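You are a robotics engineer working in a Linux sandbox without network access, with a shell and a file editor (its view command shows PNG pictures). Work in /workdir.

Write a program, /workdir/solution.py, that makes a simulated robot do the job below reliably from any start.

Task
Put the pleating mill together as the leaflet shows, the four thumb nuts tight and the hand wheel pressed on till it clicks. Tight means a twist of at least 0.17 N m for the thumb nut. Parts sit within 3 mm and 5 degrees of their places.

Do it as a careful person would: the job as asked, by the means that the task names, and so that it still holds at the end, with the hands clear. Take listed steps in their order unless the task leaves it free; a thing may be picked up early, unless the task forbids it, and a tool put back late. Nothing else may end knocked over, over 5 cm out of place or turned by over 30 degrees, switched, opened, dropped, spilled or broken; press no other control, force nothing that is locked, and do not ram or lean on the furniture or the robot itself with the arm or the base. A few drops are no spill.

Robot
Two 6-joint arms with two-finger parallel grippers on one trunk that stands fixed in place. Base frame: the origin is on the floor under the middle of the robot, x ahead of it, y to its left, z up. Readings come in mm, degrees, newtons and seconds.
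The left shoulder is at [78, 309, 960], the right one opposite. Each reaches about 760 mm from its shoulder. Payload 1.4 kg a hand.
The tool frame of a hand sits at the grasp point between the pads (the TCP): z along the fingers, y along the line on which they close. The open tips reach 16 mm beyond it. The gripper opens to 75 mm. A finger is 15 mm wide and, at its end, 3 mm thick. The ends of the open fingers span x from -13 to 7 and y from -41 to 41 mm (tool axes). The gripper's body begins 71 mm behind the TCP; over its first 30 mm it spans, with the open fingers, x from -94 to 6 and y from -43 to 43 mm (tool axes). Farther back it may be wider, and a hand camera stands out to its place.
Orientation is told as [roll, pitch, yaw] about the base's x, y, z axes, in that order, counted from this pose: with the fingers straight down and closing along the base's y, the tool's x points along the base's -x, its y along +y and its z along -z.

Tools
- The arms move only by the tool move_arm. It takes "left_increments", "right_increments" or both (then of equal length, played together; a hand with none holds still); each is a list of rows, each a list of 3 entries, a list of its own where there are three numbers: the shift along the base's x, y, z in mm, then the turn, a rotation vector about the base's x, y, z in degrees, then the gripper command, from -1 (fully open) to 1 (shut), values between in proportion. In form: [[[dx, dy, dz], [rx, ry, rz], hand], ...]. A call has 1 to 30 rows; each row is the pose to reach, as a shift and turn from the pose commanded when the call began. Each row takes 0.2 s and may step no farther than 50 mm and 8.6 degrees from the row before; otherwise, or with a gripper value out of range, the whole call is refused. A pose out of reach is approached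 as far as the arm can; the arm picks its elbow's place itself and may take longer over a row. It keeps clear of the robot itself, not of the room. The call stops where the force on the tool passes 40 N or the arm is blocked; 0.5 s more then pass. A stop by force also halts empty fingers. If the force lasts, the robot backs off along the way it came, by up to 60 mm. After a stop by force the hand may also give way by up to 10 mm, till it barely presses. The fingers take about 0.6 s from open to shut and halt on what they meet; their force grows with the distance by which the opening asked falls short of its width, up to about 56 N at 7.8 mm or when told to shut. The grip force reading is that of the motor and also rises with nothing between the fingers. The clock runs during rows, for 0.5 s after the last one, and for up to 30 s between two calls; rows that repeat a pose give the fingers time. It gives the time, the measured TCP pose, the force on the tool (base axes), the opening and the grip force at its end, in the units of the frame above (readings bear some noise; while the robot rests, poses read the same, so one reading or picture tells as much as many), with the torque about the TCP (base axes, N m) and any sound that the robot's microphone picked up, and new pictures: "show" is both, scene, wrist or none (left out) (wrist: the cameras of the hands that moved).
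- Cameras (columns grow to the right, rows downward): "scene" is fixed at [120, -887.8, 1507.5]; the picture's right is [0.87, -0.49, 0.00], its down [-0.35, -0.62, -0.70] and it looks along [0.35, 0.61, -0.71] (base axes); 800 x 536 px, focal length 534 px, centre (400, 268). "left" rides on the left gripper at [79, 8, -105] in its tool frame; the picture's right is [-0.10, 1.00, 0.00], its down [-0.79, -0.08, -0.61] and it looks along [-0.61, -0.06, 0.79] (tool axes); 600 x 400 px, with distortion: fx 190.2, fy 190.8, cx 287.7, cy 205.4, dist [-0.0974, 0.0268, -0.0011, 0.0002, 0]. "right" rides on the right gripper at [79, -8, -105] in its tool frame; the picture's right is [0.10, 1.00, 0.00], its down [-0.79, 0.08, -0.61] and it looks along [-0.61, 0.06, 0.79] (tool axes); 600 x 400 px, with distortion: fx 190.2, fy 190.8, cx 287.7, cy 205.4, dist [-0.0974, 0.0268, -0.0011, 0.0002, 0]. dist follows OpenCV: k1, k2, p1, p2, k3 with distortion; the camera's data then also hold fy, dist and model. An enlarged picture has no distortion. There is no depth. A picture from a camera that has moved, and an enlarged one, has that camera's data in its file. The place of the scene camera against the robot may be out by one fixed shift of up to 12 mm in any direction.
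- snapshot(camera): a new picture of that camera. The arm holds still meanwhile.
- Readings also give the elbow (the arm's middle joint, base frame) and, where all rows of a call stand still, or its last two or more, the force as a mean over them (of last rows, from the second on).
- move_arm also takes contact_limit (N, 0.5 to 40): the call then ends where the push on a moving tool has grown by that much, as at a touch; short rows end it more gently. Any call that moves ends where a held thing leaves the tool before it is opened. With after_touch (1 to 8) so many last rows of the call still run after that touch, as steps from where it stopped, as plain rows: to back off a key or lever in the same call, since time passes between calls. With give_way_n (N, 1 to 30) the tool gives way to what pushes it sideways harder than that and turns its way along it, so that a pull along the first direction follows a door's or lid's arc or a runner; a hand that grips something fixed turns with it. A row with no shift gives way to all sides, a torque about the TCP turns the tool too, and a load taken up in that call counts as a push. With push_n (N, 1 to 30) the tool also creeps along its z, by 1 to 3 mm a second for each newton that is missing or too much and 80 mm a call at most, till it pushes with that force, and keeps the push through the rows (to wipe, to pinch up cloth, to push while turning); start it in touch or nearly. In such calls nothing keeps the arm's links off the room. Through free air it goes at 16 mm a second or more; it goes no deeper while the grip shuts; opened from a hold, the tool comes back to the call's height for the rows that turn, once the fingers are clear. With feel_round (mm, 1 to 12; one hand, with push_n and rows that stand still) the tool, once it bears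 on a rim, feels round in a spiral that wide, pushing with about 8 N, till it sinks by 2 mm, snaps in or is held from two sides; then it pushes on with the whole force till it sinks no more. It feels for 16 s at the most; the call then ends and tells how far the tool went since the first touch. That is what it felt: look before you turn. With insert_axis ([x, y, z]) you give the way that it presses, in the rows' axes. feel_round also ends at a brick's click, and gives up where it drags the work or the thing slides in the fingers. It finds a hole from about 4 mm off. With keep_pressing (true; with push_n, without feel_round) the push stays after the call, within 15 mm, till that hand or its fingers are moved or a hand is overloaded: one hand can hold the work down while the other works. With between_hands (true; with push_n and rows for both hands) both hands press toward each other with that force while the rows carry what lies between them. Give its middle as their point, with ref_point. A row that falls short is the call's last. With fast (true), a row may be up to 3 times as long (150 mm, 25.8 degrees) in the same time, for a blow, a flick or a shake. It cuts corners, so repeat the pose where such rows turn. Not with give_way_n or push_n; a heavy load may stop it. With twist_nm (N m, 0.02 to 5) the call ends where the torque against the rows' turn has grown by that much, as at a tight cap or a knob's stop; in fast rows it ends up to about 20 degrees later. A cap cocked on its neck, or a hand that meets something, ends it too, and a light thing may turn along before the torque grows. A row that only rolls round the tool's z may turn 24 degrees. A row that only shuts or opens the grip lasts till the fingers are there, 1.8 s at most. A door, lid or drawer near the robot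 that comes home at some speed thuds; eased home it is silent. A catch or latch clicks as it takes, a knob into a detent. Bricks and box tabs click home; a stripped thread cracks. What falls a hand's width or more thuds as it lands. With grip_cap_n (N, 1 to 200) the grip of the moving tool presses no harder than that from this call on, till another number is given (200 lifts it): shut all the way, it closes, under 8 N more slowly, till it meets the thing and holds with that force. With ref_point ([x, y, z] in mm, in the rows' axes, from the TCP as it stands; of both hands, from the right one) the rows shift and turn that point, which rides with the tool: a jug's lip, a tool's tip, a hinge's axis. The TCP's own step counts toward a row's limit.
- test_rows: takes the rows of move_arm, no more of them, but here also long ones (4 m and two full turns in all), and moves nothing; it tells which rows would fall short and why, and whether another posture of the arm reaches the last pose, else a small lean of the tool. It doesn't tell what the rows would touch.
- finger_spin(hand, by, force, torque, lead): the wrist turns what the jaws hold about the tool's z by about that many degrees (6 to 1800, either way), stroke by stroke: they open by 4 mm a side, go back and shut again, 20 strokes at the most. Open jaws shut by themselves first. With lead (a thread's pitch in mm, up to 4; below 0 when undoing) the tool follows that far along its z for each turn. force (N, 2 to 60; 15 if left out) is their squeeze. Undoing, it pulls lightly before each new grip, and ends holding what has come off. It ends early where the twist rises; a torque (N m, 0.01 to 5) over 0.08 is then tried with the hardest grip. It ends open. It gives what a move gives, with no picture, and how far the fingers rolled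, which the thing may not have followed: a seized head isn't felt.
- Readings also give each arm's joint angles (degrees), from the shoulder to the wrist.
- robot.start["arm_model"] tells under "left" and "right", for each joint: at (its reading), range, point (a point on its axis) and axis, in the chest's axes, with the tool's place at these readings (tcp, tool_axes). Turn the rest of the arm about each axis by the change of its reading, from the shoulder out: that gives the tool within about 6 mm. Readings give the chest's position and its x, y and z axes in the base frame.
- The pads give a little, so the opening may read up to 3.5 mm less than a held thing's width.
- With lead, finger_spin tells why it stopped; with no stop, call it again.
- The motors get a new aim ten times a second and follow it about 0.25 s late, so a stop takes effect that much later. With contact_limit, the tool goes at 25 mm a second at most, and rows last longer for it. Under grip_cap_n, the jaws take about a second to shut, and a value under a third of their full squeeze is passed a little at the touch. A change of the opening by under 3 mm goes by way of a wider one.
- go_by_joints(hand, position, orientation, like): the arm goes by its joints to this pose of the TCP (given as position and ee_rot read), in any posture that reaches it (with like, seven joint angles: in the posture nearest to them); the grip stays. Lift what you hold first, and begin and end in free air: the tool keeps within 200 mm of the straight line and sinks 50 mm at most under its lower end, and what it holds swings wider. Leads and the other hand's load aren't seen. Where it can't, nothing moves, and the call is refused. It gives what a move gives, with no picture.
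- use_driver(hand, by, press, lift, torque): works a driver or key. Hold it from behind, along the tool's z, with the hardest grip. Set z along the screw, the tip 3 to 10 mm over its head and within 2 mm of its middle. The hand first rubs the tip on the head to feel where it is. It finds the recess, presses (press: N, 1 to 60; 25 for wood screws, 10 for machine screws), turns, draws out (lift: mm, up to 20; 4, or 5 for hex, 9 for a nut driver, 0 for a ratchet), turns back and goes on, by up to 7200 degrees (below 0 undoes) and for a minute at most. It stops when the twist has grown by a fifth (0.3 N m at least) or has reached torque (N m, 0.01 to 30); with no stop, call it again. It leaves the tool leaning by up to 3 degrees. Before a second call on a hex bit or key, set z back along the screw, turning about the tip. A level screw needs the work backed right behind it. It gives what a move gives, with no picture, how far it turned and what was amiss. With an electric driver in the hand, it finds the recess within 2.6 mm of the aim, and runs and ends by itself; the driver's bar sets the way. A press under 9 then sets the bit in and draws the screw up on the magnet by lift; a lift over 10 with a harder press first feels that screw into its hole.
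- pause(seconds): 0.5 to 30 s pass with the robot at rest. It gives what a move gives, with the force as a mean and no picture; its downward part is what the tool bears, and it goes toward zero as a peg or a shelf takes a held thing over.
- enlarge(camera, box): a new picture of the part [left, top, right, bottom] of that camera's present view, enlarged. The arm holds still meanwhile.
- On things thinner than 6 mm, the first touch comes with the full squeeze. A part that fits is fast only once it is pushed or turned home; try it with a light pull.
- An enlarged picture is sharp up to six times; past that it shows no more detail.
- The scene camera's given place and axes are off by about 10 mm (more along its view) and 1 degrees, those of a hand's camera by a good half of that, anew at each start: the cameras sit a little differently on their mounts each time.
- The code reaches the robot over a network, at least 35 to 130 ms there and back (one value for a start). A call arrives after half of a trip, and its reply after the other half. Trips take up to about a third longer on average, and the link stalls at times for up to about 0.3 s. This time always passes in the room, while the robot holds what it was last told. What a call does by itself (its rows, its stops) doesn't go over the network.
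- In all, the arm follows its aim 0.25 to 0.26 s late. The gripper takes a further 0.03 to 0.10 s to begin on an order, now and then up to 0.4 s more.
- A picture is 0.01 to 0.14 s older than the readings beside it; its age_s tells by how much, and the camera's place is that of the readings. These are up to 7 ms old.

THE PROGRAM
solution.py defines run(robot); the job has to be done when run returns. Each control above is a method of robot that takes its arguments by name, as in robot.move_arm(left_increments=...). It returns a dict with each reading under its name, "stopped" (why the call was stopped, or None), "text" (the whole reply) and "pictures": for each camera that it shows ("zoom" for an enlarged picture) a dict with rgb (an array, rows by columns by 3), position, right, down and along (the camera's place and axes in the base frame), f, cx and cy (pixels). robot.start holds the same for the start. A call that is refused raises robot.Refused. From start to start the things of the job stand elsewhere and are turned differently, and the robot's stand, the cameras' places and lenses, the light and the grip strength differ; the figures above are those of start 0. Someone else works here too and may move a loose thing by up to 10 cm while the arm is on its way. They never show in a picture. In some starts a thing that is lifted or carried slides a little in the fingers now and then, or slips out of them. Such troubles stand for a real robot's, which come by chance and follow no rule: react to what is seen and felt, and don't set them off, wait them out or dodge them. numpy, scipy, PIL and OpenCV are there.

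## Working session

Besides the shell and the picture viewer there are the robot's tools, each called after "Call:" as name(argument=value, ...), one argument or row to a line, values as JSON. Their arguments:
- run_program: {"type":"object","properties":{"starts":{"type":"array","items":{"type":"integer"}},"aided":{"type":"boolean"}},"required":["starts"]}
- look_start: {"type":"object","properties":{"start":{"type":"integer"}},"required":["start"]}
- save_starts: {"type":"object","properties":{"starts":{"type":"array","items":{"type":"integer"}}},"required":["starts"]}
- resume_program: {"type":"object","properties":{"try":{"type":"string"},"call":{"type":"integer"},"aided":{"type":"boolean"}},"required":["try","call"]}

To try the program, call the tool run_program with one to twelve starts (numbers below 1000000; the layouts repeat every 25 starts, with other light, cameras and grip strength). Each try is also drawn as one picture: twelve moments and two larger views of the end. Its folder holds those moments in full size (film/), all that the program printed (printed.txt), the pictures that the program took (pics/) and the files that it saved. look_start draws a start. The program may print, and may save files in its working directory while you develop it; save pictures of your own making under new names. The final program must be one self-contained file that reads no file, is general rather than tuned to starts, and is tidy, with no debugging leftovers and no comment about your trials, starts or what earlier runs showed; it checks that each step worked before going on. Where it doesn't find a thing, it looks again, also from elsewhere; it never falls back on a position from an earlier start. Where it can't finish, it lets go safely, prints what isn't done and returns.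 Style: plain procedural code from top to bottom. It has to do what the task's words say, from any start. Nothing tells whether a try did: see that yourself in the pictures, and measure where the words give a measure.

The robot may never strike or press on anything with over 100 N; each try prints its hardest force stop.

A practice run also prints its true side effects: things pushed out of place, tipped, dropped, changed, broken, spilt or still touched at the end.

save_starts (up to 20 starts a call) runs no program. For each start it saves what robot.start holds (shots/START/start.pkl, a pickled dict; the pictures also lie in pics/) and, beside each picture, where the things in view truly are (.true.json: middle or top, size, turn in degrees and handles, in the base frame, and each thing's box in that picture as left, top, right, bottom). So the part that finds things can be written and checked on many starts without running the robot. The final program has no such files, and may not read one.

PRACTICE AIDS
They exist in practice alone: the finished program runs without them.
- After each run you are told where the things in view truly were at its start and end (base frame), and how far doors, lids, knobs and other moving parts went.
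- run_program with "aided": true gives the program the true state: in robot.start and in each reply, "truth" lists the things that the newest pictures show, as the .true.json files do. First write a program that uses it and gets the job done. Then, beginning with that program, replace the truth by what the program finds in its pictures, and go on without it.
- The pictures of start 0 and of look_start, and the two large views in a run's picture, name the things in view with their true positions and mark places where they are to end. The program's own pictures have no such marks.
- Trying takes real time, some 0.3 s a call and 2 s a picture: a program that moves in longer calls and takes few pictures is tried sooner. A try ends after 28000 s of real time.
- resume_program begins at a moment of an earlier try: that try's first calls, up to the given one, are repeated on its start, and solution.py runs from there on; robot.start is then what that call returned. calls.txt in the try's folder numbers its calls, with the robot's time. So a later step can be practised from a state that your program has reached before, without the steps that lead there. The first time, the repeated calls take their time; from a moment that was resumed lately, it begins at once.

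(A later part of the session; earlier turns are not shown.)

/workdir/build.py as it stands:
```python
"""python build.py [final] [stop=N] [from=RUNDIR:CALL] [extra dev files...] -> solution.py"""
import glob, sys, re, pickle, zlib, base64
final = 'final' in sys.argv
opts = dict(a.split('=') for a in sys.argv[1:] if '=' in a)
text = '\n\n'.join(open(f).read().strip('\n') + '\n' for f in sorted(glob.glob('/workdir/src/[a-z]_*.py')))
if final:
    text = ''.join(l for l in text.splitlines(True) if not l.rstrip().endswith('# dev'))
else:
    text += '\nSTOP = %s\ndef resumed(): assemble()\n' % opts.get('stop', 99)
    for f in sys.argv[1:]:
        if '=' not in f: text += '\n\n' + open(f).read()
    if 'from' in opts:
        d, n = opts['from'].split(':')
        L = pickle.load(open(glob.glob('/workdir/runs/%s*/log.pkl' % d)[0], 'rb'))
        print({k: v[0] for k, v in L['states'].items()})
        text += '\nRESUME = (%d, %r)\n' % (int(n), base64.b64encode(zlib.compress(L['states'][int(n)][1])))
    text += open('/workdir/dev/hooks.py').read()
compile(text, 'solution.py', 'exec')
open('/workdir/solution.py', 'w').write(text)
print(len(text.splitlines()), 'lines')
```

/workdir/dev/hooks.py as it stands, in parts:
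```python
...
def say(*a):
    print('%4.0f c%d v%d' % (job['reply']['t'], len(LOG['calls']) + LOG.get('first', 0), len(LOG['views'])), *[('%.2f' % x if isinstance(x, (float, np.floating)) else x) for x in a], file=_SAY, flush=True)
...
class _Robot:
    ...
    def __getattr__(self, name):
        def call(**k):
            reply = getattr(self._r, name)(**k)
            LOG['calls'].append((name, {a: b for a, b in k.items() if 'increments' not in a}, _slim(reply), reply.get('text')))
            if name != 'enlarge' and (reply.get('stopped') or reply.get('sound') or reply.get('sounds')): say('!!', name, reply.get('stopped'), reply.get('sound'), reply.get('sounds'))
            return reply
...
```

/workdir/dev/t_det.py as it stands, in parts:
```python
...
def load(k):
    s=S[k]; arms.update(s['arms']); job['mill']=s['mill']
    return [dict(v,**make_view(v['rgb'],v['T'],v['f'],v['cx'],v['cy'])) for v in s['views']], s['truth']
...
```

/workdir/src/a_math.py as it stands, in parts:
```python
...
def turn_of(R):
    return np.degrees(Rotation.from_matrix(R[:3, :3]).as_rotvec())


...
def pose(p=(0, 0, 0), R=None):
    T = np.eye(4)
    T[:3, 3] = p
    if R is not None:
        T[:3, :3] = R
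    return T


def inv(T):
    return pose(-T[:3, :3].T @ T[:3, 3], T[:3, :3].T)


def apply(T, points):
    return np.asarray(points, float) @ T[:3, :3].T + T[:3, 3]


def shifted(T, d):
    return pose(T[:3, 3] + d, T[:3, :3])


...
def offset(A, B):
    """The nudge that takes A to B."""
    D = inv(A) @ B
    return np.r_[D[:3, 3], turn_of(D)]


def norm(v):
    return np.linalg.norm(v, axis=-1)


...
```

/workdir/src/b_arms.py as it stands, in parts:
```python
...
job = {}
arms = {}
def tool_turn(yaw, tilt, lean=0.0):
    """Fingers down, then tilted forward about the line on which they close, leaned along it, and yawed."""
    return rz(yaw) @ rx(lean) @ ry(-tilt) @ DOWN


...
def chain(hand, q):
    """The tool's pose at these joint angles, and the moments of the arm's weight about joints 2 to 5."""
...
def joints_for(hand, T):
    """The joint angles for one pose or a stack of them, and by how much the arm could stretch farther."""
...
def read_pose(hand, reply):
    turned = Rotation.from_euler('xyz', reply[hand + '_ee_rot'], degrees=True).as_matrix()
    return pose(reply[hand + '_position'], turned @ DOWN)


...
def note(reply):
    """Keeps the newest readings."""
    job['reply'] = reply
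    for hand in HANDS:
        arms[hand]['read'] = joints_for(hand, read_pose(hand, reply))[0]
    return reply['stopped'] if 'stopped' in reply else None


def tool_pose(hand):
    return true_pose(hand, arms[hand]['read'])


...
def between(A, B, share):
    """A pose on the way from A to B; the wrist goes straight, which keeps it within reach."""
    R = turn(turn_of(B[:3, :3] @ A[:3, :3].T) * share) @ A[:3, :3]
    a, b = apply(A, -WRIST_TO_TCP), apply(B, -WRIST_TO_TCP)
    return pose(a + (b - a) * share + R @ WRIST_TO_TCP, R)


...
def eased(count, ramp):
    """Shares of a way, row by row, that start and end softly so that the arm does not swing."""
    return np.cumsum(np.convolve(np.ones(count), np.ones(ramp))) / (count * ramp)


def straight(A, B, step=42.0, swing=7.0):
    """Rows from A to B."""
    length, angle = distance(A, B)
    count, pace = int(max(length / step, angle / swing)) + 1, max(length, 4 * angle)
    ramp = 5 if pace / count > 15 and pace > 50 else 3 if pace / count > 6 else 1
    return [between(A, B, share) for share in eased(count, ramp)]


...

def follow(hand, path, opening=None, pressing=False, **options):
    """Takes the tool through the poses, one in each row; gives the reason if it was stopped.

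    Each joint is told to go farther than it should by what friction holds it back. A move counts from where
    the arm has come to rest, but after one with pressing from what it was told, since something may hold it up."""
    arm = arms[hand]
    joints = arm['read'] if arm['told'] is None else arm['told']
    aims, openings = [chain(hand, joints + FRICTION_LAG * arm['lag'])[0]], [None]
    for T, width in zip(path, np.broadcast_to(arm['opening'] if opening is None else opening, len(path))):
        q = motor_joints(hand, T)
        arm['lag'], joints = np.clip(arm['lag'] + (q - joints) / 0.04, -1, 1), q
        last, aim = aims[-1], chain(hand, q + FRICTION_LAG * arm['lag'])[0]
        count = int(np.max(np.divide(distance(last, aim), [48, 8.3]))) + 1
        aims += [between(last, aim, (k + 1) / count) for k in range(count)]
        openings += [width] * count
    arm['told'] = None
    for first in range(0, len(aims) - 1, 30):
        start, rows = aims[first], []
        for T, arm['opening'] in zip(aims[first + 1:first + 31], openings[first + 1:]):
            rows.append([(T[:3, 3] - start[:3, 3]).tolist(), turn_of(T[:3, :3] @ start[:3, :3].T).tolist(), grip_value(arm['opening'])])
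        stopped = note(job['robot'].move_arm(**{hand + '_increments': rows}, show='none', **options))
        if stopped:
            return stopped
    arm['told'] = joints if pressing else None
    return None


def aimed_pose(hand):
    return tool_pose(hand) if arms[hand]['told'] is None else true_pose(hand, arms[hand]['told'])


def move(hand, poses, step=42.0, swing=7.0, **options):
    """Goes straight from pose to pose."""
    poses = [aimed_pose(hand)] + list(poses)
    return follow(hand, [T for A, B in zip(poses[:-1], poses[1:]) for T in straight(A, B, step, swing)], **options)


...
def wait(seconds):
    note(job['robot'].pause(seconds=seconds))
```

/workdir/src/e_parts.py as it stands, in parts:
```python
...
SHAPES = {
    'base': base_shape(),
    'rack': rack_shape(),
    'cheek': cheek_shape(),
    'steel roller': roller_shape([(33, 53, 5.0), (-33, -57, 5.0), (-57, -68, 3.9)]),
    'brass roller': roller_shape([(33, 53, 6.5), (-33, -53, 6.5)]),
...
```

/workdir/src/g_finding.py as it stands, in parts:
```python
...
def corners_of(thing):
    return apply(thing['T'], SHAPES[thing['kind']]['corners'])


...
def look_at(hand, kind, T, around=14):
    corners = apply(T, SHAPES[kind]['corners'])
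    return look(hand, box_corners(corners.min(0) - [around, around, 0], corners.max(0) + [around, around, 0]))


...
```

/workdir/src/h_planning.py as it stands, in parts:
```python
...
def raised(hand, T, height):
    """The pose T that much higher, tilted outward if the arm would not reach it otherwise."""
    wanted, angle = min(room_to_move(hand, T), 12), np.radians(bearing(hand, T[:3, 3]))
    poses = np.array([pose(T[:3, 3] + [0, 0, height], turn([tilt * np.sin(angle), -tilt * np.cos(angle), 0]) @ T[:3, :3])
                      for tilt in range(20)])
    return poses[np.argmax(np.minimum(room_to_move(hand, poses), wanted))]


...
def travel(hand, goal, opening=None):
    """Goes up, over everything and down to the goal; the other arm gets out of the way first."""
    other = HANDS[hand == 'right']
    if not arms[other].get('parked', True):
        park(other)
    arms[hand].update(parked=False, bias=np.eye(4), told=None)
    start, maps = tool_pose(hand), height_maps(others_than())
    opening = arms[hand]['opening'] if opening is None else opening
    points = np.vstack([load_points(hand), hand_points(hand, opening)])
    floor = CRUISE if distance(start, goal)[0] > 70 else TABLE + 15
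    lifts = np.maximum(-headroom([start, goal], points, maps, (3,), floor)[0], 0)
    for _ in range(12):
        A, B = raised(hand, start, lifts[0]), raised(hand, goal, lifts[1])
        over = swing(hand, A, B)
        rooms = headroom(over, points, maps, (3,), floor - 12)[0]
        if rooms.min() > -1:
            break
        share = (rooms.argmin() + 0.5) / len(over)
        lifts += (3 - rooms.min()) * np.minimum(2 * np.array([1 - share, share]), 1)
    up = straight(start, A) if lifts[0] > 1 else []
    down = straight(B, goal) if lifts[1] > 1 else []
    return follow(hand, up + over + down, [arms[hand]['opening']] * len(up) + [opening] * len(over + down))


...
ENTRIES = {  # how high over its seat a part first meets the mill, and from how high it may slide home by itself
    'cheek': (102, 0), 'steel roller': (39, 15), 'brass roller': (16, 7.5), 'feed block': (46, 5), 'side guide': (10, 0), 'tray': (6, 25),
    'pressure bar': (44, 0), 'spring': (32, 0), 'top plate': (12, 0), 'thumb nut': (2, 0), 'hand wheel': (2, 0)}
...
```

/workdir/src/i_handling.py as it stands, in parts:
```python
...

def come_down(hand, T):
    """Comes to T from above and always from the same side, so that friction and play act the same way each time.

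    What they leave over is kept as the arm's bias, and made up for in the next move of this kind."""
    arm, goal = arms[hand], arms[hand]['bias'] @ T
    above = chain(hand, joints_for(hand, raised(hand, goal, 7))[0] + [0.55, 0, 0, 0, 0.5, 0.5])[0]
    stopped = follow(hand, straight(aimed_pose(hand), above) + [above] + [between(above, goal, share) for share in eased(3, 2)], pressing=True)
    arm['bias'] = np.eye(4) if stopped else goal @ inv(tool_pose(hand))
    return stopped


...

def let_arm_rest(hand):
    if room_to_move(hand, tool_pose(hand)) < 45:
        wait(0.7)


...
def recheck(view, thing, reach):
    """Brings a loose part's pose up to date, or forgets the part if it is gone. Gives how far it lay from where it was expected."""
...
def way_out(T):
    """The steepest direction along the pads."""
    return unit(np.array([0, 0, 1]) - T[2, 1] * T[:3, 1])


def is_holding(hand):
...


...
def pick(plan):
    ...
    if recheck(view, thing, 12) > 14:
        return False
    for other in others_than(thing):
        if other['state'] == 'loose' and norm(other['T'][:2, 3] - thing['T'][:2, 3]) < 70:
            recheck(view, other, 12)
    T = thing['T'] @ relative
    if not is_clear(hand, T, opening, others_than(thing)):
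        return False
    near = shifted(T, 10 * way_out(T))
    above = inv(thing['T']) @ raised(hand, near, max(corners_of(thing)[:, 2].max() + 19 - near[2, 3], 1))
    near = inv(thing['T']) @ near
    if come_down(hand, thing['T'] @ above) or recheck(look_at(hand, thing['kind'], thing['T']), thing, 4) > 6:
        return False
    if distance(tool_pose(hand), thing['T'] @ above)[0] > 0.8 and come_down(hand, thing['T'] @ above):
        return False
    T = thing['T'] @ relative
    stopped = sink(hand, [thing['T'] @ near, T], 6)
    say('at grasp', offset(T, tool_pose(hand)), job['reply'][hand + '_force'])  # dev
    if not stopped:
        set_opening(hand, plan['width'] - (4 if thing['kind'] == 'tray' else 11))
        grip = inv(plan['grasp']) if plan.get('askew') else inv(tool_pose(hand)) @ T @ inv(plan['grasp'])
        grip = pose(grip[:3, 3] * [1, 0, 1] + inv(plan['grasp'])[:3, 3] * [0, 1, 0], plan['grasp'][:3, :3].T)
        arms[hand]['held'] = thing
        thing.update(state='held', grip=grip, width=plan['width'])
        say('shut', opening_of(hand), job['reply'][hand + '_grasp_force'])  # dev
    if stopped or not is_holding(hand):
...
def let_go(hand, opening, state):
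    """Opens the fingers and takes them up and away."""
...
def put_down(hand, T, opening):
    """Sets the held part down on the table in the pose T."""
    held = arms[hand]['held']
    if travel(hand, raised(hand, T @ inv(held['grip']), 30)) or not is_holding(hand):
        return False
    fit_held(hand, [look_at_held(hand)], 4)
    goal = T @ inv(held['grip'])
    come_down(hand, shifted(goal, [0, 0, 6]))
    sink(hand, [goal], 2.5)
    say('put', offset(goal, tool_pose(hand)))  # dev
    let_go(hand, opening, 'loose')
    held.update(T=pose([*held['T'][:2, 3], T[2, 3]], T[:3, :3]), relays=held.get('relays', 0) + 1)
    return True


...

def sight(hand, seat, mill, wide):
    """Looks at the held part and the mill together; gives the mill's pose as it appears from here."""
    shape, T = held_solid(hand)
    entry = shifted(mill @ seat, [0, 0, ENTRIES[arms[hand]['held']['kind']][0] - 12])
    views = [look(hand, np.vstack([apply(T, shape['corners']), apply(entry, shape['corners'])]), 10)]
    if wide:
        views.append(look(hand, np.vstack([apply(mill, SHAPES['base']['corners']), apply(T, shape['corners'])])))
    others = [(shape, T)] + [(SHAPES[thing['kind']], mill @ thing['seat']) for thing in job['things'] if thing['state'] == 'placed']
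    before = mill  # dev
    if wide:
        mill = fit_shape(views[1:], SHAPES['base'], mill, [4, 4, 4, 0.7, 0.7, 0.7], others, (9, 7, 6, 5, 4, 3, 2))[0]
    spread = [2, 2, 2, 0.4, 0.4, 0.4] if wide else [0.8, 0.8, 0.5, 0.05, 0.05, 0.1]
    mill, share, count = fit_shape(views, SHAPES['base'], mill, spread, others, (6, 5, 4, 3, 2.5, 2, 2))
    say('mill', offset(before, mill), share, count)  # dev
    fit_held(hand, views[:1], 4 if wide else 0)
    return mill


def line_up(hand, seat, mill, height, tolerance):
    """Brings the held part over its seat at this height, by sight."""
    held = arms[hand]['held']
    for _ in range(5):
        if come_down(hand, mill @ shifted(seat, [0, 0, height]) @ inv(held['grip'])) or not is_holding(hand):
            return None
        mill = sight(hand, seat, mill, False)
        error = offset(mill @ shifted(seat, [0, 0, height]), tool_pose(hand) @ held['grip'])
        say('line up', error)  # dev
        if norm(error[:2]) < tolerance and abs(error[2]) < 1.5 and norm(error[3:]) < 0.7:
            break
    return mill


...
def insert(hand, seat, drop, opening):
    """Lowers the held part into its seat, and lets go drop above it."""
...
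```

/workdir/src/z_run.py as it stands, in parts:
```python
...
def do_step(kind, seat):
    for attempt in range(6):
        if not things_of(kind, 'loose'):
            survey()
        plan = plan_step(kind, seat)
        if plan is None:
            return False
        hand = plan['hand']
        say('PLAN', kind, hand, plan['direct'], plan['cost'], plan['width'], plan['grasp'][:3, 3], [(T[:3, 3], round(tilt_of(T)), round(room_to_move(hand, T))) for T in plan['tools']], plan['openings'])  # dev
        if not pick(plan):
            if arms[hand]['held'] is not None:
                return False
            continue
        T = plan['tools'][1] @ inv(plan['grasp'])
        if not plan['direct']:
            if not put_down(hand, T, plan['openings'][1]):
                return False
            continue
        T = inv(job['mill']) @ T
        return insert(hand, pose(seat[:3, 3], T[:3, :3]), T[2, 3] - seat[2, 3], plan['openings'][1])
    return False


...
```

```bash
cd /workdir && cat dev/dv.py | head -60; python - <<'E'
import sys; sys.path.insert(0,'dev')
from dv import *
import pickle,glob
L=pickle.load(open(glob.glob('runs/017*/log.pkl')[0],'rb'))
np.set_printoptions(precision=2,suppress=True,linewidth=200)
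for n,(name,a,r,t) in enumerate(L['calls'][12:45]):
    if 'right_position' in r:
        q=joints_for('right',read_pose('right',r))[0]
        j=np.array(r['right_joint angles'])
        print(n+157,name,r['right_position'],r['right_ee_rot'],j,q-j[[0,1,3,4,5,6]])
print(L['calls'][20][3])
E
```

```text
import sys, pickle, glob, time
import numpy as np
np.set_printoptions(precision=2,suppress=True,linewidth=200)
for f in sorted(glob.glob('/workdir/src/[a-y]_*.py')): exec(compile(open(f).read(),f,'exec'))
from PIL import Image
def picview(p,T=None):
    if T is None:
        R=np.c_[p['right'],p['down'],p['along']]; u,_,v=np.linalg.svd(R); T=pose(p['position'],u@v)
    return make_view(p['rgb'],T,p['f'],p['cx'],p['cy'])
def draw(view,items,others=(),sc=2,img=None):
    if img is None: img=cv2.resize(view['rgb'],None,fx=sc,fy=sc,interpolation=cv2.INTER_CUBIC)
    for i,(sh,T) in enumerate(items):
        k=seen_edges(view,sh,T,list(others)+[it for j,it in enumerate(items) if j!=i])
        if not len(k): continue
        _,px,_=outline(view,sh['edges'][k],T)
        for u in (px+.5)*sc-.5: cv2.circle(img,(int(u[0]*16),int(u[1]*16)),14,[(0,255,0),(255,255,0),(0,255,255),(255,0,255)][i%4],-1,cv2.LINE_AA,4)
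    return img
def crop(img,view,sh,T,sc=2,m=15):
    u=(project(view,apply(T,sh['corners']))+.5)*sc
    a=np.maximum(u.min(0)-m,0).astype(int); b=(u.max(0)+m).astype(int); return img[a[1]:max(b[1],a[1]+2),a[0]:max(b[0],a[0]+2)]
def save(ims,cols=2,out='/workdir/pics/m.png',W=None):
    ims=[m for m in ims if m.size]
    if W: ims=[cv2.resize(m,None,fx=min(W[0]/m.shape[1],W[1]/m.shape[0]),fy=min(W[0]/m.shape[1],W[1]/m.shape[0]),interpolation=cv2.INTER_AREA) for m in ims]
    w=max(m.shape[1] for m in ims);h=max(m.shape[0] for m in ims)
    O=np.zeros((h*((len(ims)+cols-1)//cols),w*cols,3),'u1')
    for i,m in enumerate(ims): O[i//cols*h:i//cols*h+m.shape[0],i%cols*w:i%cols*w+m.shape[1]]=m
    Image.fromarray(O).save(out)
def fit_geo(build,G,names,obs,iters=5,reach=(4,3,2.5,2,2),spread=(20,20,20,10,10,10),verbose=True):
    """obs: list of [view,T,others]"""
    G=dict(G)
    for it in range(iters):
        rc=reach[min(it,len(reach)-1)]
        sh=build(G); dsh=[build({**G,n:G[n]+1e-3}) for n in names]
        A=np.eye(len(names))*1.0; b=np.zeros(len(names)); ss=[]
        for o in obs:
            v,T,others=o
            T,s,n=fit_shape([v],sh,T,np.array(spread,float),others,reaches=(rc,rc,rc)); o[1]=T; ss.append(s)
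            k=seen_edges(v,sh,T,others)
            if len(k)<10: continue
            P,px,nr=outline(v,sh['edges'][k],T); gap,w=find_edges(v,px,nr,rc); w=w/(1+(gap/(.35*rc))**2)**2
            J=pixel_rates(v,P,nr,T)
            D=np.array([np.sum((outline(v,d['edges'][k],T)[1]-px)*nr,1)/1e-3 if len(d['edges'])==len(sh['edges']) else 0*gap for d in dsh]).T
            H=J.T@(J*w[:,None])+np.diag(1/np.square(spread)); Pm=lambda X: X-J@np.linalg.solve(H,J.T@(X*(w[:,None] if X.ndim>1 else w)))
            D2=Pm(D); A+=D2.T@(D2*w[:,None]); b+=D2.T@(w*gap)
        d=np.linalg.solve(A,b)*1.3
        for n,x in zip(names,d): G[n]+=x
        if verbose and (it==iters-1): print('share %.3f'%np.mean(ss),{n:round(float(G[n]),2) for n in names})
    return G
def load_run(d):
    """returns LOG with views holding pictures; installs arms/job"""
    L=pickle.load(open(d+'/log.pkl','rb'))
    if 'arms' in L: arms.update(L['arms']); job.update(L['job'])
    else:
        a,j=pickle.loads(L['states'][max(L['states'])][1]); arms.update(a); job.update(j)
    L['files']=sorted(glob.glob(d+'/pics/*_zoom.png'),key=lambda f:int(f.split('/')[-1].split('_')[0]))[-len(L['views']):]
    return L
def get_view(L,n,fresh=False):
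    m=L['views'][n]; v=dict(m); v.update(make_view(np.array(Image.open(L['files'][n]).convert('RGB')),m['T'],m['f'],m['cx'],m['cy']))
    if fresh: return refresh(v)
    v['hand']=finger_things(v['tool'],v['opening'])+[(GRIPPER_BODY,v['tool'])]
157 move_arm [499.3, -185.0, 839.5] [-19.0, -5.0, 95.0] [ 20.1  31.6   0.   99.3  29.4  90.4 -74.1] [ 0.03  0.01  0.01  0.06 -0.09  0.01]
158 move_arm [504.6, -181.9, 836.1] [-20.8, -5.9, 94.6] [ 20.2  31.9   0.  100.2  26.3  90.2 -73.3] [-0.01  0.01  0.06 -0.06 -0.03 -0.05]
159 move_arm [503.8, -181.6, 837.6] [-20.6, -5.5, 94.7] [ 20.4  31.8   0.   99.9  26.9  90.5 -73.4] [-0.01  0.03  0.07  0.01  0.   -0.01]
160 pause [503.9, -181.8, 837.7] [-20.6, -5.5, 94.7] [ 20.3  31.8   0.   99.9  26.9  90.5 -73.4] [ 0.06  0.02  0.06  0.03 -0.01 -0.04]
161 move_arm [501.0, -185.5, 836.0] [-19.6, -5.6, 94.5] [ 19.9  31.8   0.  100.   27.9  90.  -73.7] [-0.02  0.01  0.04 -0.1   0.02  0.04]
162 move_arm [503.9, -181.4, 837.4] [-21.0, -5.5, 94.8] [ 20.4  31.6   0.  100.5  26.2  90.6 -73.5] [ 0.04  0.04 -0.02  0.01 -0.    0.05]
163 move_arm [501.7, -179.3, 837.9] [-20.2, -5.8, 94.8] [ 20.7  31.7   0.   99.9  27.4  90.2 -73.1] [-0.08  0.02  0.    0.   -0.03 -0.08]
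164 move_arm [503.7, -181.5, 838.0] [-20.9, -5.4, 94.7] [ 20.5  31.6   0.  100.3  26.5  90.7 -73.4] [-0.02  0.03  0.01  0.01  0.01  0.04]
165 move_arm [501.1, -182.3, 834.7] [-21.2, -6.0, 94.7] [ 20.3  31.1   0.  102.   24.9  90.2 -73.3] [ 0.01  0.05  0.01 -0.06 -0.   -0.01]
166 move_arm [503.2, -182.3, 837.3] [-20.6, -5.5, 94.9] [ 20.3  31.7   0.  100.3  26.7  90.4 -73.7] [ 0.   -0.02 -0.    0.04 -0.    0.03]
167 move_arm [503.4, -184.2, 838.3] [-20.0, -5.7, 94.7] [ 19.9  31.8   0.   99.7  27.8  90.  -73.8] [ 0.02  0.01 -0.12  0.04 -0.02  0.03]
168 move_arm [502.8, -182.3, 835.6] [-20.7, -5.3, 94.8] [ 20.4  31.8   0.  100.5  26.4  90.6 -73.5] [ 0.02 -0.01  0.12 -0.13  0.08 -0.04]
169 pause [502.8, -182.3, 835.5] [-20.6, -5.3, 94.7] [ 20.4  31.8   0.  100.5  26.4  90.6 -73.5] [ 0.02  0.07 -0.03  0.03  0.09  0.05]
170 move_arm [502.2, -180.6, 834.7] [-20.8, -5.5, 94.5] [ 20.7  31.8   0.  100.7  26.   90.7 -73. ] [-0.05  0.03  0.1  -0.1   0.03  0.02]
171 move_arm [502.2, -181.6, 836.5] [-20.9, -5.3, 94.6] [ 20.6  31.6   0.  100.8  26.1  90.9 -73.2] [-0.01 -0.05  0.04 -0.01 -0.02 -0.  ]
172 move_arm [502.7, -181.6, 834.5] [-21.2, -6.2, 94.2] [ 20.3  31.5   0.  101.4  25.   90.2 -72.8] [ 0.01  0.02  0.04 -0.01  0.01  0.03]
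173 move_arm [502.7, -182.9, 837.8] [-20.9, -5.4, 94.6] [ 20.3  31.4   0.  100.8  26.2  90.7 -73.4] [ 0.05 -0.01 -0.05  0.11  0.    0.02]
174 move_arm [500.7, -184.9, 834.7] [-20.0, -5.1, 93.7] [ 20.3  31.9   0.  100.4  27.1  91.  -72.7] [-0.    0.04 -0.05  0.02  0.01  0.02]
175 move_arm [502.5, -182.7, 836.0] [-20.4, -5.5, 94.6] [ 20.3  31.8   0.  100.3  26.7  90.5 -73.4] [-0.01  0.02  0.03  0.06 -0.05  0.  ]
176 move_arm [499.5, -185.2, 833.5] [-19.5, -5.4, 94.4] [ 20.1  31.9   0.  100.5  27.3  90.3 -73.5] [-0.03  0.04 -0.04  0.1  -0.03  0.05]
177 move_arm [503.4, -181.1, 838.0] [-20.9, -5.5, 94.4] [ 20.5  31.7   0.  100.3  26.5  90.7 -73. ] [ 0.04 -0.07  0.01 -0.01  0.06  0.02]
178 pause [503.4, -181.1, 838.0] [-20.9, -5.5, 94.4] [ 20.5  31.6   0.  100.3  26.5  90.7 -73. ] [ 0.04  0.03  0.01 -0.01  0.06  0.02]
179 move_arm [502.7, -179.3, 835.8] [-21.1, -5.7, 95.2] [ 20.6  31.6   0.  101.   25.6  90.3 -73.6] [ 0.07 -0.03  0.03 -0.02  0.08  0.06]
180 move_arm [502.8, -182.0, 837.0] [-20.7, -5.6, 94.5] [ 20.4  31.6   0.  100.5  26.5  90.5 -73.1] [-0.02  0.03 -0.03 -0.01  0.01 -0.09]
181 move_arm [503.6, -181.1, 833.3] [-20.0, -5.3, 94.7] [ 20.5  32.6   0.   99.5  27.2  90.5 -73.4] [-0.03  0.06  0.02 -0.04  0.04  0.01]
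182 move_arm [503.3, -181.7, 837.6] [-20.9, -5.3, 94.5] [ 20.5  31.7   0.  100.4  26.4  90.9 -73.2] [ 0.03 -0.06  0.01  0.03 -0.01  0.04]
183 move_arm [500.2, -185.7, 833.0] [-19.2, -5.7, 94.2] [ 19.8  32.2   0.  100.   27.8  89.9 -73.3] [ 0.04  0.01  0.   -0.01  0.   -0.08]
184 move_arm [503.1, -182.0, 835.4] [-20.5, -5.5, 94.7] [ 20.4  31.9   0.  100.3  26.5  90.4 -73.4] [-0.04  0.06 -0.01  0.06  0.06 -0.03]
185 move_arm [503.8, -184.1, 832.2] [-19.9, -5.8, 94.5] [ 19.9  32.6   0.   99.8  26.9  89.9 -73.6] [-0.01 -0.02  0.06 -0.03  0.03  0.02]
186 move_arm [503.6, -182.6, 837.3] [-20.5, -5.5, 94.7] [ 20.2  31.8   0.  100.   27.   90.4 -73.6] [ 0.05  0.01  0.04 -0.04  0.03  0.07]
187 pause [503.6, -182.6, 837.2] [-20.5, -5.5, 94.7] [ 20.2  31.8   0.  100.   27.   90.4 -73.6] [ 0.05  0.02  0.05 -0.06  0.03  0.07]
188 move_arm [501.1, -181.2, 835.4] [-20.5, -5.6, 95.2] [ 20.5  31.5   0.  101.   26.2  90.2 -73.8] [-0.04  0.06 -0.07  0.09  0.03  0.03]
189 move_arm [502.6, -183.8, 835.4] [-20.4, -5.3, 94.6] [ 20.2  31.9   0.  100.3  26.7  90.5 -73.6] [ 0.02 -0.03  0.12 -0.03  0.1   0.06]
t: 258.5
left_position: [335.2, 413.1, 966.9]
left_ee_rot: [1.2, -12.0, 13.1]
left_force: [1.0, -0.1, 0.3]
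left_wrist_torque: [-0.02, 0.01, 0.03]
left_grip_width: 74.6
left_grasp_force: 0.1
left_joint angles: [-21.4, 3.9, 0.0, 102.7, 61.4, 89.4, -8.2]
left_elbow: [93.9, 313.7, 1222.0]
right_position: [501.1, -182.3, 834.7]
right_ee_rot: [-21.2, -6.0, 94.7]
right_force: [7.4, 2.3, -4.0]
right_wrist_torque: [-0.02, 0.05, 0.04]
right_grip_width: 24.7
right_grasp_force: 52.2
right_joint angles: [20.3, 31.1, 0.0, 102.0, 24.9, 90.2, -73.3]
right_elbow: [205.0, -245.2, 1186.3]
right joints allow a turn about the tool's z of: [200.0, -40.0]
chest position: [-0.2, -0.1, 960.0]
chest axes: [[1.0, 0.0, 0.0], [0.0, 1.0, 0.0], [0.0, 0.0, 1.0]]
```

```bash
cd /workdir && sed -i "s/LOG\['calls'\].append((name, {a: b for a, b in k.items() if 'increments' not in a}/LOG['calls'].append((name, dict(k)/" dev/hooks.py && cat > dev/x_raw.py <<'E'
def resumed():
    hand='right'; R=job['robot']
    goal=pose([520,-160,900],tool_turn(0,25))
    travel(hand,goal); wait(1)
    rng=np.random.default_rng(0)
    qc=arms[hand]['read'].copy(); q0=qc.copy()
    def go(qs):
        nonlocal qc
        A=chain(hand,qc)[0]; rows=[]
        for q in qs:
            T=chain(hand,q)[0]; rows.append([(T[:3,3]-A[:3,3]).tolist(),turn_of(T[:3,:3]@A[:3,:3].T).tolist(),-1])
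        note(R.move_arm(right_increments=rows,show='none')); qc=np.array(qs[-1])
        say(qc-q0,arms[hand]['read']-q0,arms[hand]['read']-qc)
    sg=np.array([1,1,-1,1,1,1])
    for s,n in ((1,8),(-1,16),(1,10)):
        for k in range(n): go([qc+0.1*s*sg])
    say('big steps')
    for k in range(16): go([q0+rng.uniform(-1,1,6)])
    say('slow')
    for k in range(12):
        a,b=qc,q0+rng.uniform(-1,1,6); go([a+(b-a)*s for s in eased(4,3)])
    say('dither')
    for k in range(10):
        b=q0+rng.uniform(-1,1,6); go([b+sg*a for a in (.6,-.5,.4,-.32,.25,-.18,.12,-.06,0)])
    say('dither2')
    for k in range(8):
        b=q0+rng.uniform(-1,1,6); go([b+sg*a for a in (.5,.5,-.35,-.35,.25,.25,-.17,-.17,.1,.1,0)])
E
python build.py from=015:144 dev/x_raw.py
```

```text
{75: 'cheek', 108: 'cheek', 144: 'steel roller'}
1795 lines
```

Call:
resume_program(
  try="015_start27",
  call=144,
)

```text
start 27: the program ran to its end; ended at 333 s after 82 calls; force stops 0; side effects: none; picture: runs/018_start27/film.png
truly, at the start (base frame, mm): steel roller middle [556.0, -385.0, 743.0], turned 9.0 degrees; brass roller middle [612.0, -373.0, 745.0], turned 4.0 degrees; slotted cheek middle [357.0, -249.0, 749.0], turned -86.0 degrees; pressure bar middle [346.0, -162.0, 726.0], turned 47.0 degrees; side guide middle [626.0, -6.0, 728.0], turned 20.0 degrees; slotted cheek middle [393.0, -62.0, 749.0], turned 60.0 degrees; pressure bar middle [703.0, -88.0, 726.0], turned 16.0 degrees; side guide middle [477.0, 208.0, 728.0], turned -123.0 degrees; feed block middle [479.0, 35.0, 738.0], turned -139.0 degrees; catch tray middle [602.0, -589.0, 731.0], turned 78.0 degrees; top plate middle [410.0, -562.0, 732.0], turned -28.0 degrees; die spring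 middle [455.0, -36.0, 730.0], turned 98.0 degrees; die spring middle [527.0, 102.0, 730.0], turned 115.0 degrees; die spring middle [382.0, 5.0, 730.0], turned 175.0 degrees; die spring middle [340.0, 88.0, 730.0], turned -164.0 degrees; hand wheel middle [493.0, -382.0, 747.0], turned 115.0 degrees
truly, at the end (base frame, mm): steel roller middle [556.0, -385.0, 743.0], turned 9.0 degrees; brass roller middle [612.0, -373.0, 745.0], turned 4.0 degrees; slotted cheek middle [505.0, -138.0, 761.0], turned -90.0 degrees; pressure bar middle [346.0, -162.0, 726.0], turned 47.0 degrees; side guide middle [626.0, -6.0, 728.0], turned 20.0 degrees; slotted cheek middle [504.0, -223.0, 761.0], turned 90.0 degrees; pressure bar middle [703.0, -88.0, 726.0], turned 16.0 degrees; side guide middle [477.0, 208.0, 728.0], turned -123.0 degrees; feed block middle [479.0, 35.0, 738.0], turned -139.0 degrees; catch tray middle [602.0, -589.0, 731.0], turned 78.0 degrees; top plate middle [410.0, -562.0, 732.0], turned -28.0 degrees; die spring middle [455.0, -36.0, 730.0], turned 98.0 degrees; die spring middle [527.0, 102.0, 730.0], turned 115.0 degrees; die spring middle [382.0, 5.0, 730.0], turned 175.0 degrees; die spring middle [340.0, 88.0, 730.0], turned -164.0 degrees; hand wheel middle [493.0, -382.0, 747.0], turned 115.0 degrees
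wall 113 cpu 2 views 0
```

```bash
cd /workdir && cat runs/018*/say.txt | cut -d' ' -f5-
```

```text
[ 0.1  0.1 -0.1  0.1  0.1  0.1] [ 0.02  0.04 -0.14  0.14  0.09  0.37] [-0.08 -0.06 -0.04  0.04 -0.01  0.27]
[ 0.2  0.2 -0.2  0.2  0.2  0.2] [ 0.01  0.07 -0.16  0.13  0.08  0.37] [-0.19 -0.13  0.04 -0.07 -0.12  0.17]
[ 0.3  0.3 -0.3  0.3  0.3  0.3] [ 0.01  0.07 -0.16  0.13  0.08  0.37] [-0.29 -0.23  0.14 -0.17 -0.22  0.07]
[ 0.4  0.4 -0.4  0.4  0.4  0.4] [ 0.02  0.   -0.06  0.09  0.09  0.38] [-0.38 -0.4   0.34 -0.31 -0.31 -0.02]
[ 0.5  0.5 -0.5  0.5  0.5  0.5] [ 0.3   0.58 -0.79  0.75  0.41  0.52] [-0.2   0.08 -0.29  0.25 -0.09  0.02]
[ 0.6  0.6 -0.6  0.6  0.6  0.6] [ 0.3   0.58 -0.79  0.75  0.41  0.52] [-0.3  -0.02 -0.19  0.15 -0.19 -0.08]
[ 0.7  0.7 -0.7  0.7  0.7  0.7] [ 0.39  0.73 -0.98  0.91  0.42  0.61] [-0.31  0.03 -0.28  0.21 -0.28 -0.09]
[ 0.8  0.8 -0.8  0.8  0.8  0.8] [ 0.5   0.66 -0.72  0.73  0.47  0.72] [-0.3  -0.14  0.08 -0.07 -0.33 -0.08]
[ 0.7  0.7 -0.7  0.7  0.7  0.7] [ 0.45  0.66 -0.66  0.68  0.45  0.67] [-0.25 -0.04  0.04 -0.02 -0.25 -0.03]
[ 0.6  0.6 -0.6  0.6  0.6  0.6] [ 0.36  0.74 -0.82  0.83  0.38  0.6 ] [-0.24  0.14 -0.22  0.23 -0.22 -0.  ]
[ 0.5  0.5 -0.5  0.5  0.5  0.5] [ 0.39  0.63 -0.65  0.67  0.42  0.61] [-0.11  0.13 -0.15  0.17 -0.08  0.11]
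[ 0.4  0.4 -0.4  0.4  0.4  0.4] [ 0.35  0.66 -0.72  0.75  0.54  0.67] [-0.05  0.26 -0.32  0.35  0.14  0.27]
[ 0.3  0.3 -0.3  0.3  0.3  0.3] [ 0.22  0.71 -0.83  0.88  0.46  0.57] [-0.08  0.41 -0.53  0.58  0.16  0.27]
[ 0.2  0.2 -0.2  0.2  0.2  0.2] [ 0.1   0.48 -0.16 -0.04  0.16  0.66] [-0.1   0.28  0.04 -0.24 -0.04  0.46]
[ 0.1  0.1 -0.1  0.1  0.1  0.1] [ 0.06  0.32  0.16 -0.08  0.21  0.64] [-0.04  0.22  0.26 -0.18  0.11  0.54]
[0. 0. 0. 0. 0. 0.] [ 0.08  0.33  0.1  -0.03  0.22  0.66] [ 0.08  0.33  0.1  -0.03  0.22  0.66]
[-0.1 -0.1  0.1 -0.1 -0.1 -0.1] [ 0.04  0.32  0.11 -0.04  0.2   0.62] [0.14 0.42 0.01 0.06 0.3  0.72]
[-0.2 -0.2  0.2 -0.2 -0.2 -0.2] [-0.06  0.25  0.09  0.01  0.06  0.53] [ 0.14  0.45 -0.11  0.21  0.26  0.73]
[-0.3 -0.3  0.3 -0.3 -0.3 -0.3] [-0.25  0.13  0.2  -0.08  0.1   0.34] [ 0.05  0.43 -0.1   0.22  0.4   0.64]
[-0.4 -0.4  0.4 -0.4 -0.4 -0.4] [-0.37 -0.27  0.6  -0.54 -0.4  -0.09] [ 0.03  0.13  0.2  -0.14  0.    0.31]
[-0.5 -0.5  0.5 -0.5 -0.5 -0.5] [-0.53 -0.18  0.57 -0.51 -0.45 -0.14] [-0.03  0.32  0.07 -0.01  0.05  0.36]
[-0.6 -0.6  0.6 -0.6 -0.6 -0.6] [-0.69 -0.2   0.6  -0.56 -0.56 -0.37] [-0.09  0.4  -0.    0.04  0.04  0.23]
[-0.7 -0.7  0.7 -0.7 -0.7 -0.7] [-0.65 -0.15  0.46 -0.46 -0.54 -0.33] [ 0.05  0.55 -0.24  0.24  0.16  0.37]
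[-0.8 -0.8  0.8 -0.8 -0.8 -0.8] [-0.7  -0.17  0.46 -0.45 -0.56 -0.38] [ 0.1   0.63 -0.34  0.35  0.24  0.42]
[-0.7 -0.7  0.7 -0.7 -0.7 -0.7] [-0.71 -0.15  0.43 -0.44 -0.57 -0.38] [-0.01  0.55 -0.27  0.26  0.13  0.32]
[-0.6 -0.6  0.6 -0.6 -0.6 -0.6] [-0.74 -0.13  0.43 -0.44 -0.54 -0.32] [-0.14  0.47 -0.17  0.16  0.06  0.28]
[-0.5 -0.5  0.5 -0.5 -0.5 -0.5] [-0.67 -0.12  0.41 -0.44 -0.55 -0.35] [-0.17  0.38 -0.09  0.06 -0.05  0.15]
[-0.4 -0.4  0.4 -0.4 -0.4 -0.4] [-0.69 -0.15  0.46 -0.58 -0.59 -0.29] [-0.29  0.25  0.06 -0.18 -0.19  0.11]
[-0.3 -0.3  0.3 -0.3 -0.3 -0.3] [-0.69 -0.24  0.66 -0.78 -0.56 -0.31] [-0.39  0.06  0.36 -0.48 -0.26 -0.01]
[-0.2 -0.2  0.2 -0.2 -0.2 -0.2] [-0.51 -0.24  0.83 -0.84 -0.55 -0.22] [-0.31 -0.04  0.63 -0.64 -0.35 -0.02]
[-0.1 -0.1  0.1 -0.1 -0.1 -0.1] [-0.48 -0.19  0.78 -0.73 -0.56 -0.18] [-0.38 -0.09  0.68 -0.63 -0.46 -0.08]
[0. 0. 0. 0. 0. 0.] [-0.25 -0.22  0.65 -0.47 -0.11 -0.23] [-0.25 -0.22  0.65 -0.47 -0.11 -0.23]
[ 0.1  0.1 -0.1  0.1  0.1  0.1] [-0.13 -0.13  0.26 -0.37 -0.1  -0.14] [-0.23 -0.23  0.36 -0.47 -0.2  -0.24]
[ 0.2  0.2 -0.2  0.2  0.2  0.2] [-0.16  0.02 -0.13  0.18 -0.16  0.31] [-0.36 -0.18  0.07 -0.02 -0.36  0.11]
big steps
[ 0.27 -0.46 -0.92 -0.97  0.63  0.83] [-0.03  0.12 -1.16 -0.75  0.22  0.79] [-0.3   0.58 -0.24  0.22 -0.41 -0.03]
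[ 0.21  0.46  0.09  0.87  0.63 -0.99] [ 0.18  0.72 -0.74  0.68  0.67 -0.46] [-0.04  0.26 -0.82 -0.19  0.04  0.53]
[ 0.71 -0.93  0.46 -0.65  0.73  0.08] [ 0.54  0.3  -0.2  -0.33  0.7   0.01] [-0.17  1.23 -0.66  0.31 -0.03 -0.07]
[-0.4  -0.15 -0.94 -0.75  0.34  0.29] [-0.24  0.2  -1.35 -0.45  0.58  0.46] [ 0.16  0.35 -0.4   0.3   0.24  0.17]
[ 0.23 -0.23  0.99  0.96  0.37  0.3 ] [0.11 0.26 0.8  0.83 0.38 0.52] [-0.12  0.5  -0.19 -0.13  0.01  0.22]
[ 0.38 -0.22 -0.73  0.44  0.05 -0.38] [ 0.14  0.33 -1.14  0.8   0.32  0.21] [-0.24  0.55 -0.41  0.36  0.27  0.59]
[-0.03  0.78  0.87 -0.28  0.14 -0.36] [-0.02  0.96  0.12  0.12  0.22 -0.05] [ 0.01  0.18 -0.75  0.4   0.07  0.31]
[ 0.19 -0.32 -0.22  0.78 -0.55  0.25] [ 0.09  0.42 -0.25  0.72 -0.6   0.19] [-0.09  0.75 -0.03 -0.06 -0.05 -0.06]
[-0.83  0.67  0.57 -0.52  0.75 -0.88] [-0.88  0.61  0.21 -0.71  0.59 -0.76] [-0.04 -0.06 -0.37 -0.19 -0.17  0.13]
[-0.33 -0.7  -0.1   0.59 -0.54 -0.9 ] [-0.59 -0.07  0.1   0.37 -0.37 -0.65] [-0.26  0.63  0.2  -0.22  0.17  0.24]
[-0.19 -0.6  -0.82  0.16 -0.4   0.34] [-0.43 -0.45 -0.21  0.05 -0.4   0.42] [-0.24  0.15  0.61 -0.11  0.01  0.08]
[-0.6   0.88 -0.27 -0.79  0.26  0.85] [-0.58  0.31  0.64 -1.28  0.21  0.95] [ 0.02 -0.57  0.91 -0.49 -0.05  0.1 ]
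[-0.12  0.91 -0.   -0.15  0.24  0.99] [-0.37  0.42  0.84 -0.75  0.2   1.07] [-0.25 -0.49  0.84 -0.6  -0.05  0.08]
[ 0.9  -0.08  0.52 -0.01  0.06  0.57] [ 0.58  0.04  1.08 -0.32  0.15  0.97] [-0.32  0.12  0.57 -0.31  0.09  0.4 ]
[-0.17  0.47  0.42  0.86 -0.77  0.46] [-0.14 -0.09  1.17  0.51 -0.81  0.6 ] [ 0.03 -0.56  0.74 -0.36 -0.04  0.15]
[ 0.85  0.94 -0.97  0.73  0.96  0.91] [ 0.55  0.41 -0.44  0.45  0.96  1.08] [-0.31 -0.53  0.53 -0.28 -0.    0.17]
slow
[-0.7   0.95  0.78  0.64 -0.04 -0.54] [-0.51  0.84  1.05  0.48  0.35 -0.08] [ 0.19 -0.1   0.27 -0.16  0.39  0.46]
[ 0.6   0.85 -0.47  0.08 -0.11  0.86] [ 0.28  0.95 -0.45  0.41  0.12  0.99] [-0.32  0.1   0.02  0.33  0.24  0.13]
[-0.92  0.46  0.23 -0.94  0.44 -0.97] [-0.9   0.76  0.34 -0.74  0.3  -0.58] [ 0.02  0.3   0.11  0.21 -0.14  0.39]
[ 0.52  0.03  0.86 -0.87  0.68 -0.87] [ 0.24  0.23  1.1  -0.82  0.49 -0.52] [-0.27  0.21  0.24  0.05 -0.19  0.35]
[-0.31 -0.14  0.93  0.12 -0.48 -0.52] [-0.2  -0.01  1.23 -0.17 -0.28 -0.5 ] [ 0.11  0.13  0.3  -0.29  0.2   0.02]
[ 0.78 -0.55 -0.75 -0.42  0.17  0.11] [ 0.59 -0.42 -0.59 -0.65 -0.01  0.13] [-0.18  0.13  0.16 -0.23 -0.18  0.02]
[ 0.62  0.12 -0.42 -0.17  0.64  0.25] [ 0.5  -0.21  0.01 -0.69  0.52  0.42] [-0.12 -0.33  0.43 -0.51 -0.12  0.16]
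[ 0.92 -0.26  0.11  0.19  0.7  -0.71] [ 0.81 -0.14 -0.28  0.52  0.82 -0.14] [-0.1   0.12 -0.39  0.33  0.12  0.57]
[-0.19  0.82 -0.91  0.65 -0.17  0.66] [-0.03  0.45 -0.66  0.38  0.12  0.71] [ 0.16 -0.37  0.25 -0.27  0.29  0.05]
[-0.98 -0.27 -0.84  0.31 -0.45  0.41] [-0.92  0.38 -1.14  0.87 -0.48  0.7 ] [ 0.06  0.65 -0.3   0.56 -0.03  0.29]
[ 0.89 -0.75  0.73 -0.88 -0.24 -0.14] [ 0.59 -0.75  1.19 -1.14 -0.3   0.16] [-0.3  -0.    0.46 -0.26 -0.07  0.3 ]
[-0.02  0.95  0.55 -0.38 -0.46  0.73] [ 0.03  0.63  0.76 -0.54 -0.44  0.66] [ 0.05 -0.32  0.2  -0.16  0.02 -0.06]
dither
[ 0.76  0.02 -0.31  0.99 -0.37 -0.63] [ 0.81  0.15 -0.75  1.54 -0.36 -0.32] [ 0.05  0.12 -0.44  0.55  0.01  0.31]
[0.76 0.62 0.34 0.92 0.85 0.5 ] [0.54 0.71 0.64 0.94 0.65 0.68] [-0.22  0.09  0.3   0.02 -0.21  0.19]
[ 0.72 -0.51 -0.72  0.34  0.43 -0.67] [ 0.57 -0.46 -0.66  0.51  0.56 -0.45] [-0.15  0.05  0.06  0.17  0.13  0.22]
[-0.21  0.82  0.12  0.16 -0.61  0.05] [-0.26  0.57  0.55  0.   -0.53  0.26] [-0.05 -0.25  0.43 -0.15  0.08  0.21]
[ 0.05 -0.82  0.96  0.14 -0.99  0.55] [-0.16 -0.56  1.19  0.12 -0.82  0.66] [-0.2   0.26  0.22 -0.03  0.17  0.12]
[ 0.96  0.18 -0.36 -0.62  0.35 -0.61] [ 0.75 -0.2  -0.02 -0.64  0.35 -0.42] [-0.21 -0.38  0.34 -0.02  0.01  0.19]
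[ 0.16  0.2   0.92 -0.86 -0.    0.49] [-0.06 -0.03  1.42 -1.28 -0.09  0.67] [-0.22 -0.23  0.49 -0.43 -0.09  0.18]
[-0.65 -0.22 -0.87  0.45 -0.82 -0.21] [-0.69  0.04 -0.74  0.49 -0.81 -0.11] [-0.04  0.26  0.13  0.04  0.01  0.1 ]
[ 0.75 -0.06  0.83  0.53  0.83 -0.75] [ 0.48  0.13  0.8   0.59  0.79 -0.53] [-0.26  0.18 -0.02  0.06 -0.04  0.21]
[-0.85 -0.86  0.74  0.27 -0.01 -0.67] [-0.89 -0.62  0.53  0.44  0.25 -0.48] [-0.04  0.24 -0.21  0.17  0.26  0.2 ]
dither2
[ 0.35 -0.36  0.42 -0.08  0.01  0.58] [ 0.31 -0.23  0.75 -0.28  0.01  0.93] [-0.03  0.13  0.33 -0.2  -0.01  0.35]
[-0.81  0.16 -0.61  0.62 -0.02  0.98] [-0.83  0.19 -0.7   0.8   0.17  1.08] [-0.01  0.03 -0.09  0.19  0.19  0.1 ]
[-0.63  0.93  0.6  -0.04  0.63  0.21] [-0.65  0.89  0.57  0.02  0.83  0.33] [-0.01 -0.04 -0.03  0.06  0.2   0.13]
[ 0.31  0.83 -0.87  0.67 -0.24 -0.35] [ 0.21  1.05 -0.97  0.75  0.01 -0.06] [-0.1   0.23 -0.1   0.08  0.25  0.29]
[ 0.99  0.56 -0.03 -0.15  0.76 -0.83] [ 0.88  0.37  0.23 -0.21  0.85 -0.67] [-0.11 -0.19  0.26 -0.06  0.1   0.15]
[ 0.42  0.58  0.6  -0.36  0.59 -0.55] [ 0.46  0.75  0.4  -0.15  0.79 -0.44] [ 0.04  0.17 -0.2   0.21  0.2   0.11]
[-0.28 -0.17  0.08 -0.77 -0.19 -1.  ] [-0.31  0.05  0.17 -0.8  -0.09 -0.88] [-0.04  0.21  0.09 -0.03  0.1   0.12]
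[ 0.49  0.7  -0.72  0.41  0.64  0.96] [ 0.36  0.79 -0.38  0.2   0.54  1.21] [-0.13  0.09  0.34 -0.2  -0.1   0.25]
```

```bash
cd /workdir && python - <<'E'
import re
def sub(f,a,b,n=1):
    s=open(f).read(); assert s.count(a)>=1,(f,a); open(f,'w').write(s.replace(a,b))
f='src/b_arms.py'
sub(f,'def follow(hand, path, opening=None, pressing=False, **options):','def follow(hand, path, opening=None, trust=1.0, **options):')
sub(f,'''A move counts from where
    the arm has come to rest, but after one with pressing from what it was told, since something may hold it up."""''','''The next move counts from
    where the arm has come to rest (trust 1), from what it was told (trust 0, if something may hold it up) or from in between."""''')
sub(f,"arm['told'] = joints if pressing else None","arm['told'] = joints + trust * (arm['read'] - joints) if trust < 1 else None")
sub('src/h_planning.py',"parked=False, bias=np.eye(4), told=None","parked=False, told=None")
f='src/i_handling.py'
s=open(f).read()
a=s.index('def come_down'); b=s.index('def let_arm_rest')
s=s[:a]+'''def miss_of(hand, T):
    """How far aside the tool, or the underside of what it holds, is from where it would be with the tool at T."""
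    held, points = arms[hand]['held'], np.zeros((1, 3))
    if held is not None:
        corners = SHAPES[held['kind']]['corners']
        points = apply(held['grip'], corners * [0.7, 0.7, 0])
    return norm((apply(tool_pose(hand), points) - apply(T, points))[:, :2]).max()


def come_down(hand, T, tolerance):
    """Comes to T from above and always from the same side, so that friction and play act alike each time.

    The joints stick and slip, so it tries till the readings are near enough."""
    above = chain(hand, joints_for(hand, raised(hand, T, 7))[0] + [0.55, 0, 0, 0, 0.5, 0.5])[0]
    for attempt in range(6):
        stopped = follow(hand, straight(aimed_pose(hand), above) + [between(above, T, share) for share in [0, *eased(3, 2)]], trust=0.75)
        say('  down', (tool_pose(hand) - T)[:3, 3], miss_of(hand, T))  # dev
        if stopped or miss_of(hand, T) < tolerance * (1 + 0.15 * attempt) and abs(tool_pose(hand)[2, 3] - T[2, 3]) < 1.5 + 0.2 * attempt:
            break
    arms[hand]['told'] = None
    return stopped


def sink(hand, height, pace, **options):
    """Goes straight down from there till the tool is at this height."""
    T = aimed_pose(hand)
    return move(hand, [shifted(T, [0, 0, height - T[2, 3]])], pace, trust=0, **options)


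'''+s[b:]
a=s.index("    near = shifted(T, 10 * way_out(T))"); b=s.index("    say('at grasp'")
s=s[:a]+'''    near = shifted(T, 10 * way_out(T))
    above = inv(thing['T']) @ raised(hand, near, max(corners_of(thing)[:, 2].max() + 19 - near[2, 3], 1))
    near = inv(thing['T']) @ near
    if come_down(hand, thing['T'] @ above, 9) or recheck(look_at(hand, thing['kind'], thing['T']), thing, 4) > 6:
        return False
    if miss_of(hand, thing['T'] @ above) > 0.9 and come_down(hand, thing['T'] @ above, 0.9):
        return False
    T = thing['T'] @ relative
    stopped = move(hand, [thing['T'] @ near, T], 6)
'''+s[b:]
s=s.replace('''    come_down(hand, shifted(goal, [0, 0, 6]))
    sink(hand, [goal], 2.5)
''','''    come_down(hand, shifted(goal, [0, 0, 6]), 9)
    sink(hand, goal[2, 3], 2.5)
''')
a=s.index('def line_up')
s=s[:a]+'''def line_up(hand, place, mill, tolerance):
    """Brings the held part to this place in the mill's frame, by sight."""
    held = arms[hand]['held']
    for attempt in range(4):
        if come_down(hand, mill @ place @ inv(held['grip']), tolerance if attempt else 9) or not is_holding(hand):
            return None
        mill = sight(hand, place, mill, False)
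        miss = miss_of(hand, mill @ place @ inv(held['grip']))
        say('line up', offset(mill @ place, tool_pose(hand) @ held['grip']), miss)  # dev
        if miss < tolerance * (1 + 0.2 * attempt):
            break
    return mill


def lower(hand, seat, height, pace, **options):
    """Lowers the held part to this height over its seat; gives the height that it has come to."""
    grip = arms[hand]['held']['grip']
    sink(hand, (seat @ inv(grip))[2, 3] + height, pace, **options)
    error = offset(seat, tool_pose(hand) @ grip)
    say('lower', height, error, job['reply'][hand + '_force'])  # dev
    return error[2]


def insert(hand, seat, drop, opening):
    """Lowers the held part into its seat, and lets go drop above it."""
    held = arms[hand]['held']
    entry = ENTRIES[held['kind']][0]
    over = shifted(seat, [0, 0, max(entry, drop) + 3])
    if travel(hand, job['mill'] @ shifted(over, [0, 0, 7]) @ inv(held['grip'])) or not is_holding(hand):
        return False
    let_arm_rest(hand)
    mill = sight(hand, over, job['mill'], True)
    for attempt in range(4):
        mill = line_up(hand, over, mill, 0.65)
        if mill is None:
            return False
        height = max(entry - 7, drop - 1)
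        reached = lower(hand, mill @ seat, height, 2)
        if reached < height + 3.5 and height > drop - 1:
            reached = lower(hand, mill @ seat, drop - 1, 4.5, contact_limit=20)
        say('IN', offset(sight(hand, seat, mill, False) @ seat, tool_pose(hand) @ held['grip']))  # dev
        if reached < drop + 2.5:
            let_go(hand, opening, 'placed')
            look_at(hand, held['kind'], held['T'], 30)  # dev
            held.update(seat=seat, T=job['mill'] @ seat)
            return True
    return False
'''
s=s.replace('''def sight(hand, seat, mill, wide):''','''def sight(hand, place, mill, wide):''')
s=s.replace('''    entry = shifted(mill @ seat, [0, 0, ENTRIES[arms[hand]['held']['kind']][0] - 12])
''','''    entry = shifted(mill @ place, [0, 0, -15])
''')
open(f,'w').write(s)
sub('src/z_run.py','''        return insert(hand, pose(seat[:3, 3], T[:3, :3]), T[2, 3] - seat[2, 3], plan['openings'][1])''','''        plan['thing']['grip'] = plan['thing']['grip'] @ pose(R=T[:3, :3].T)
        return insert(hand, seat, T[2, 3] - seat[2, 3], plan['openings'][1])''')
E
grep -n pressing src/*.py; python build.py from=015:144 stop=8
```

```text
{75: 'cheek', 108: 'cheek', 144: 'steel roller'}
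1781 lines
```

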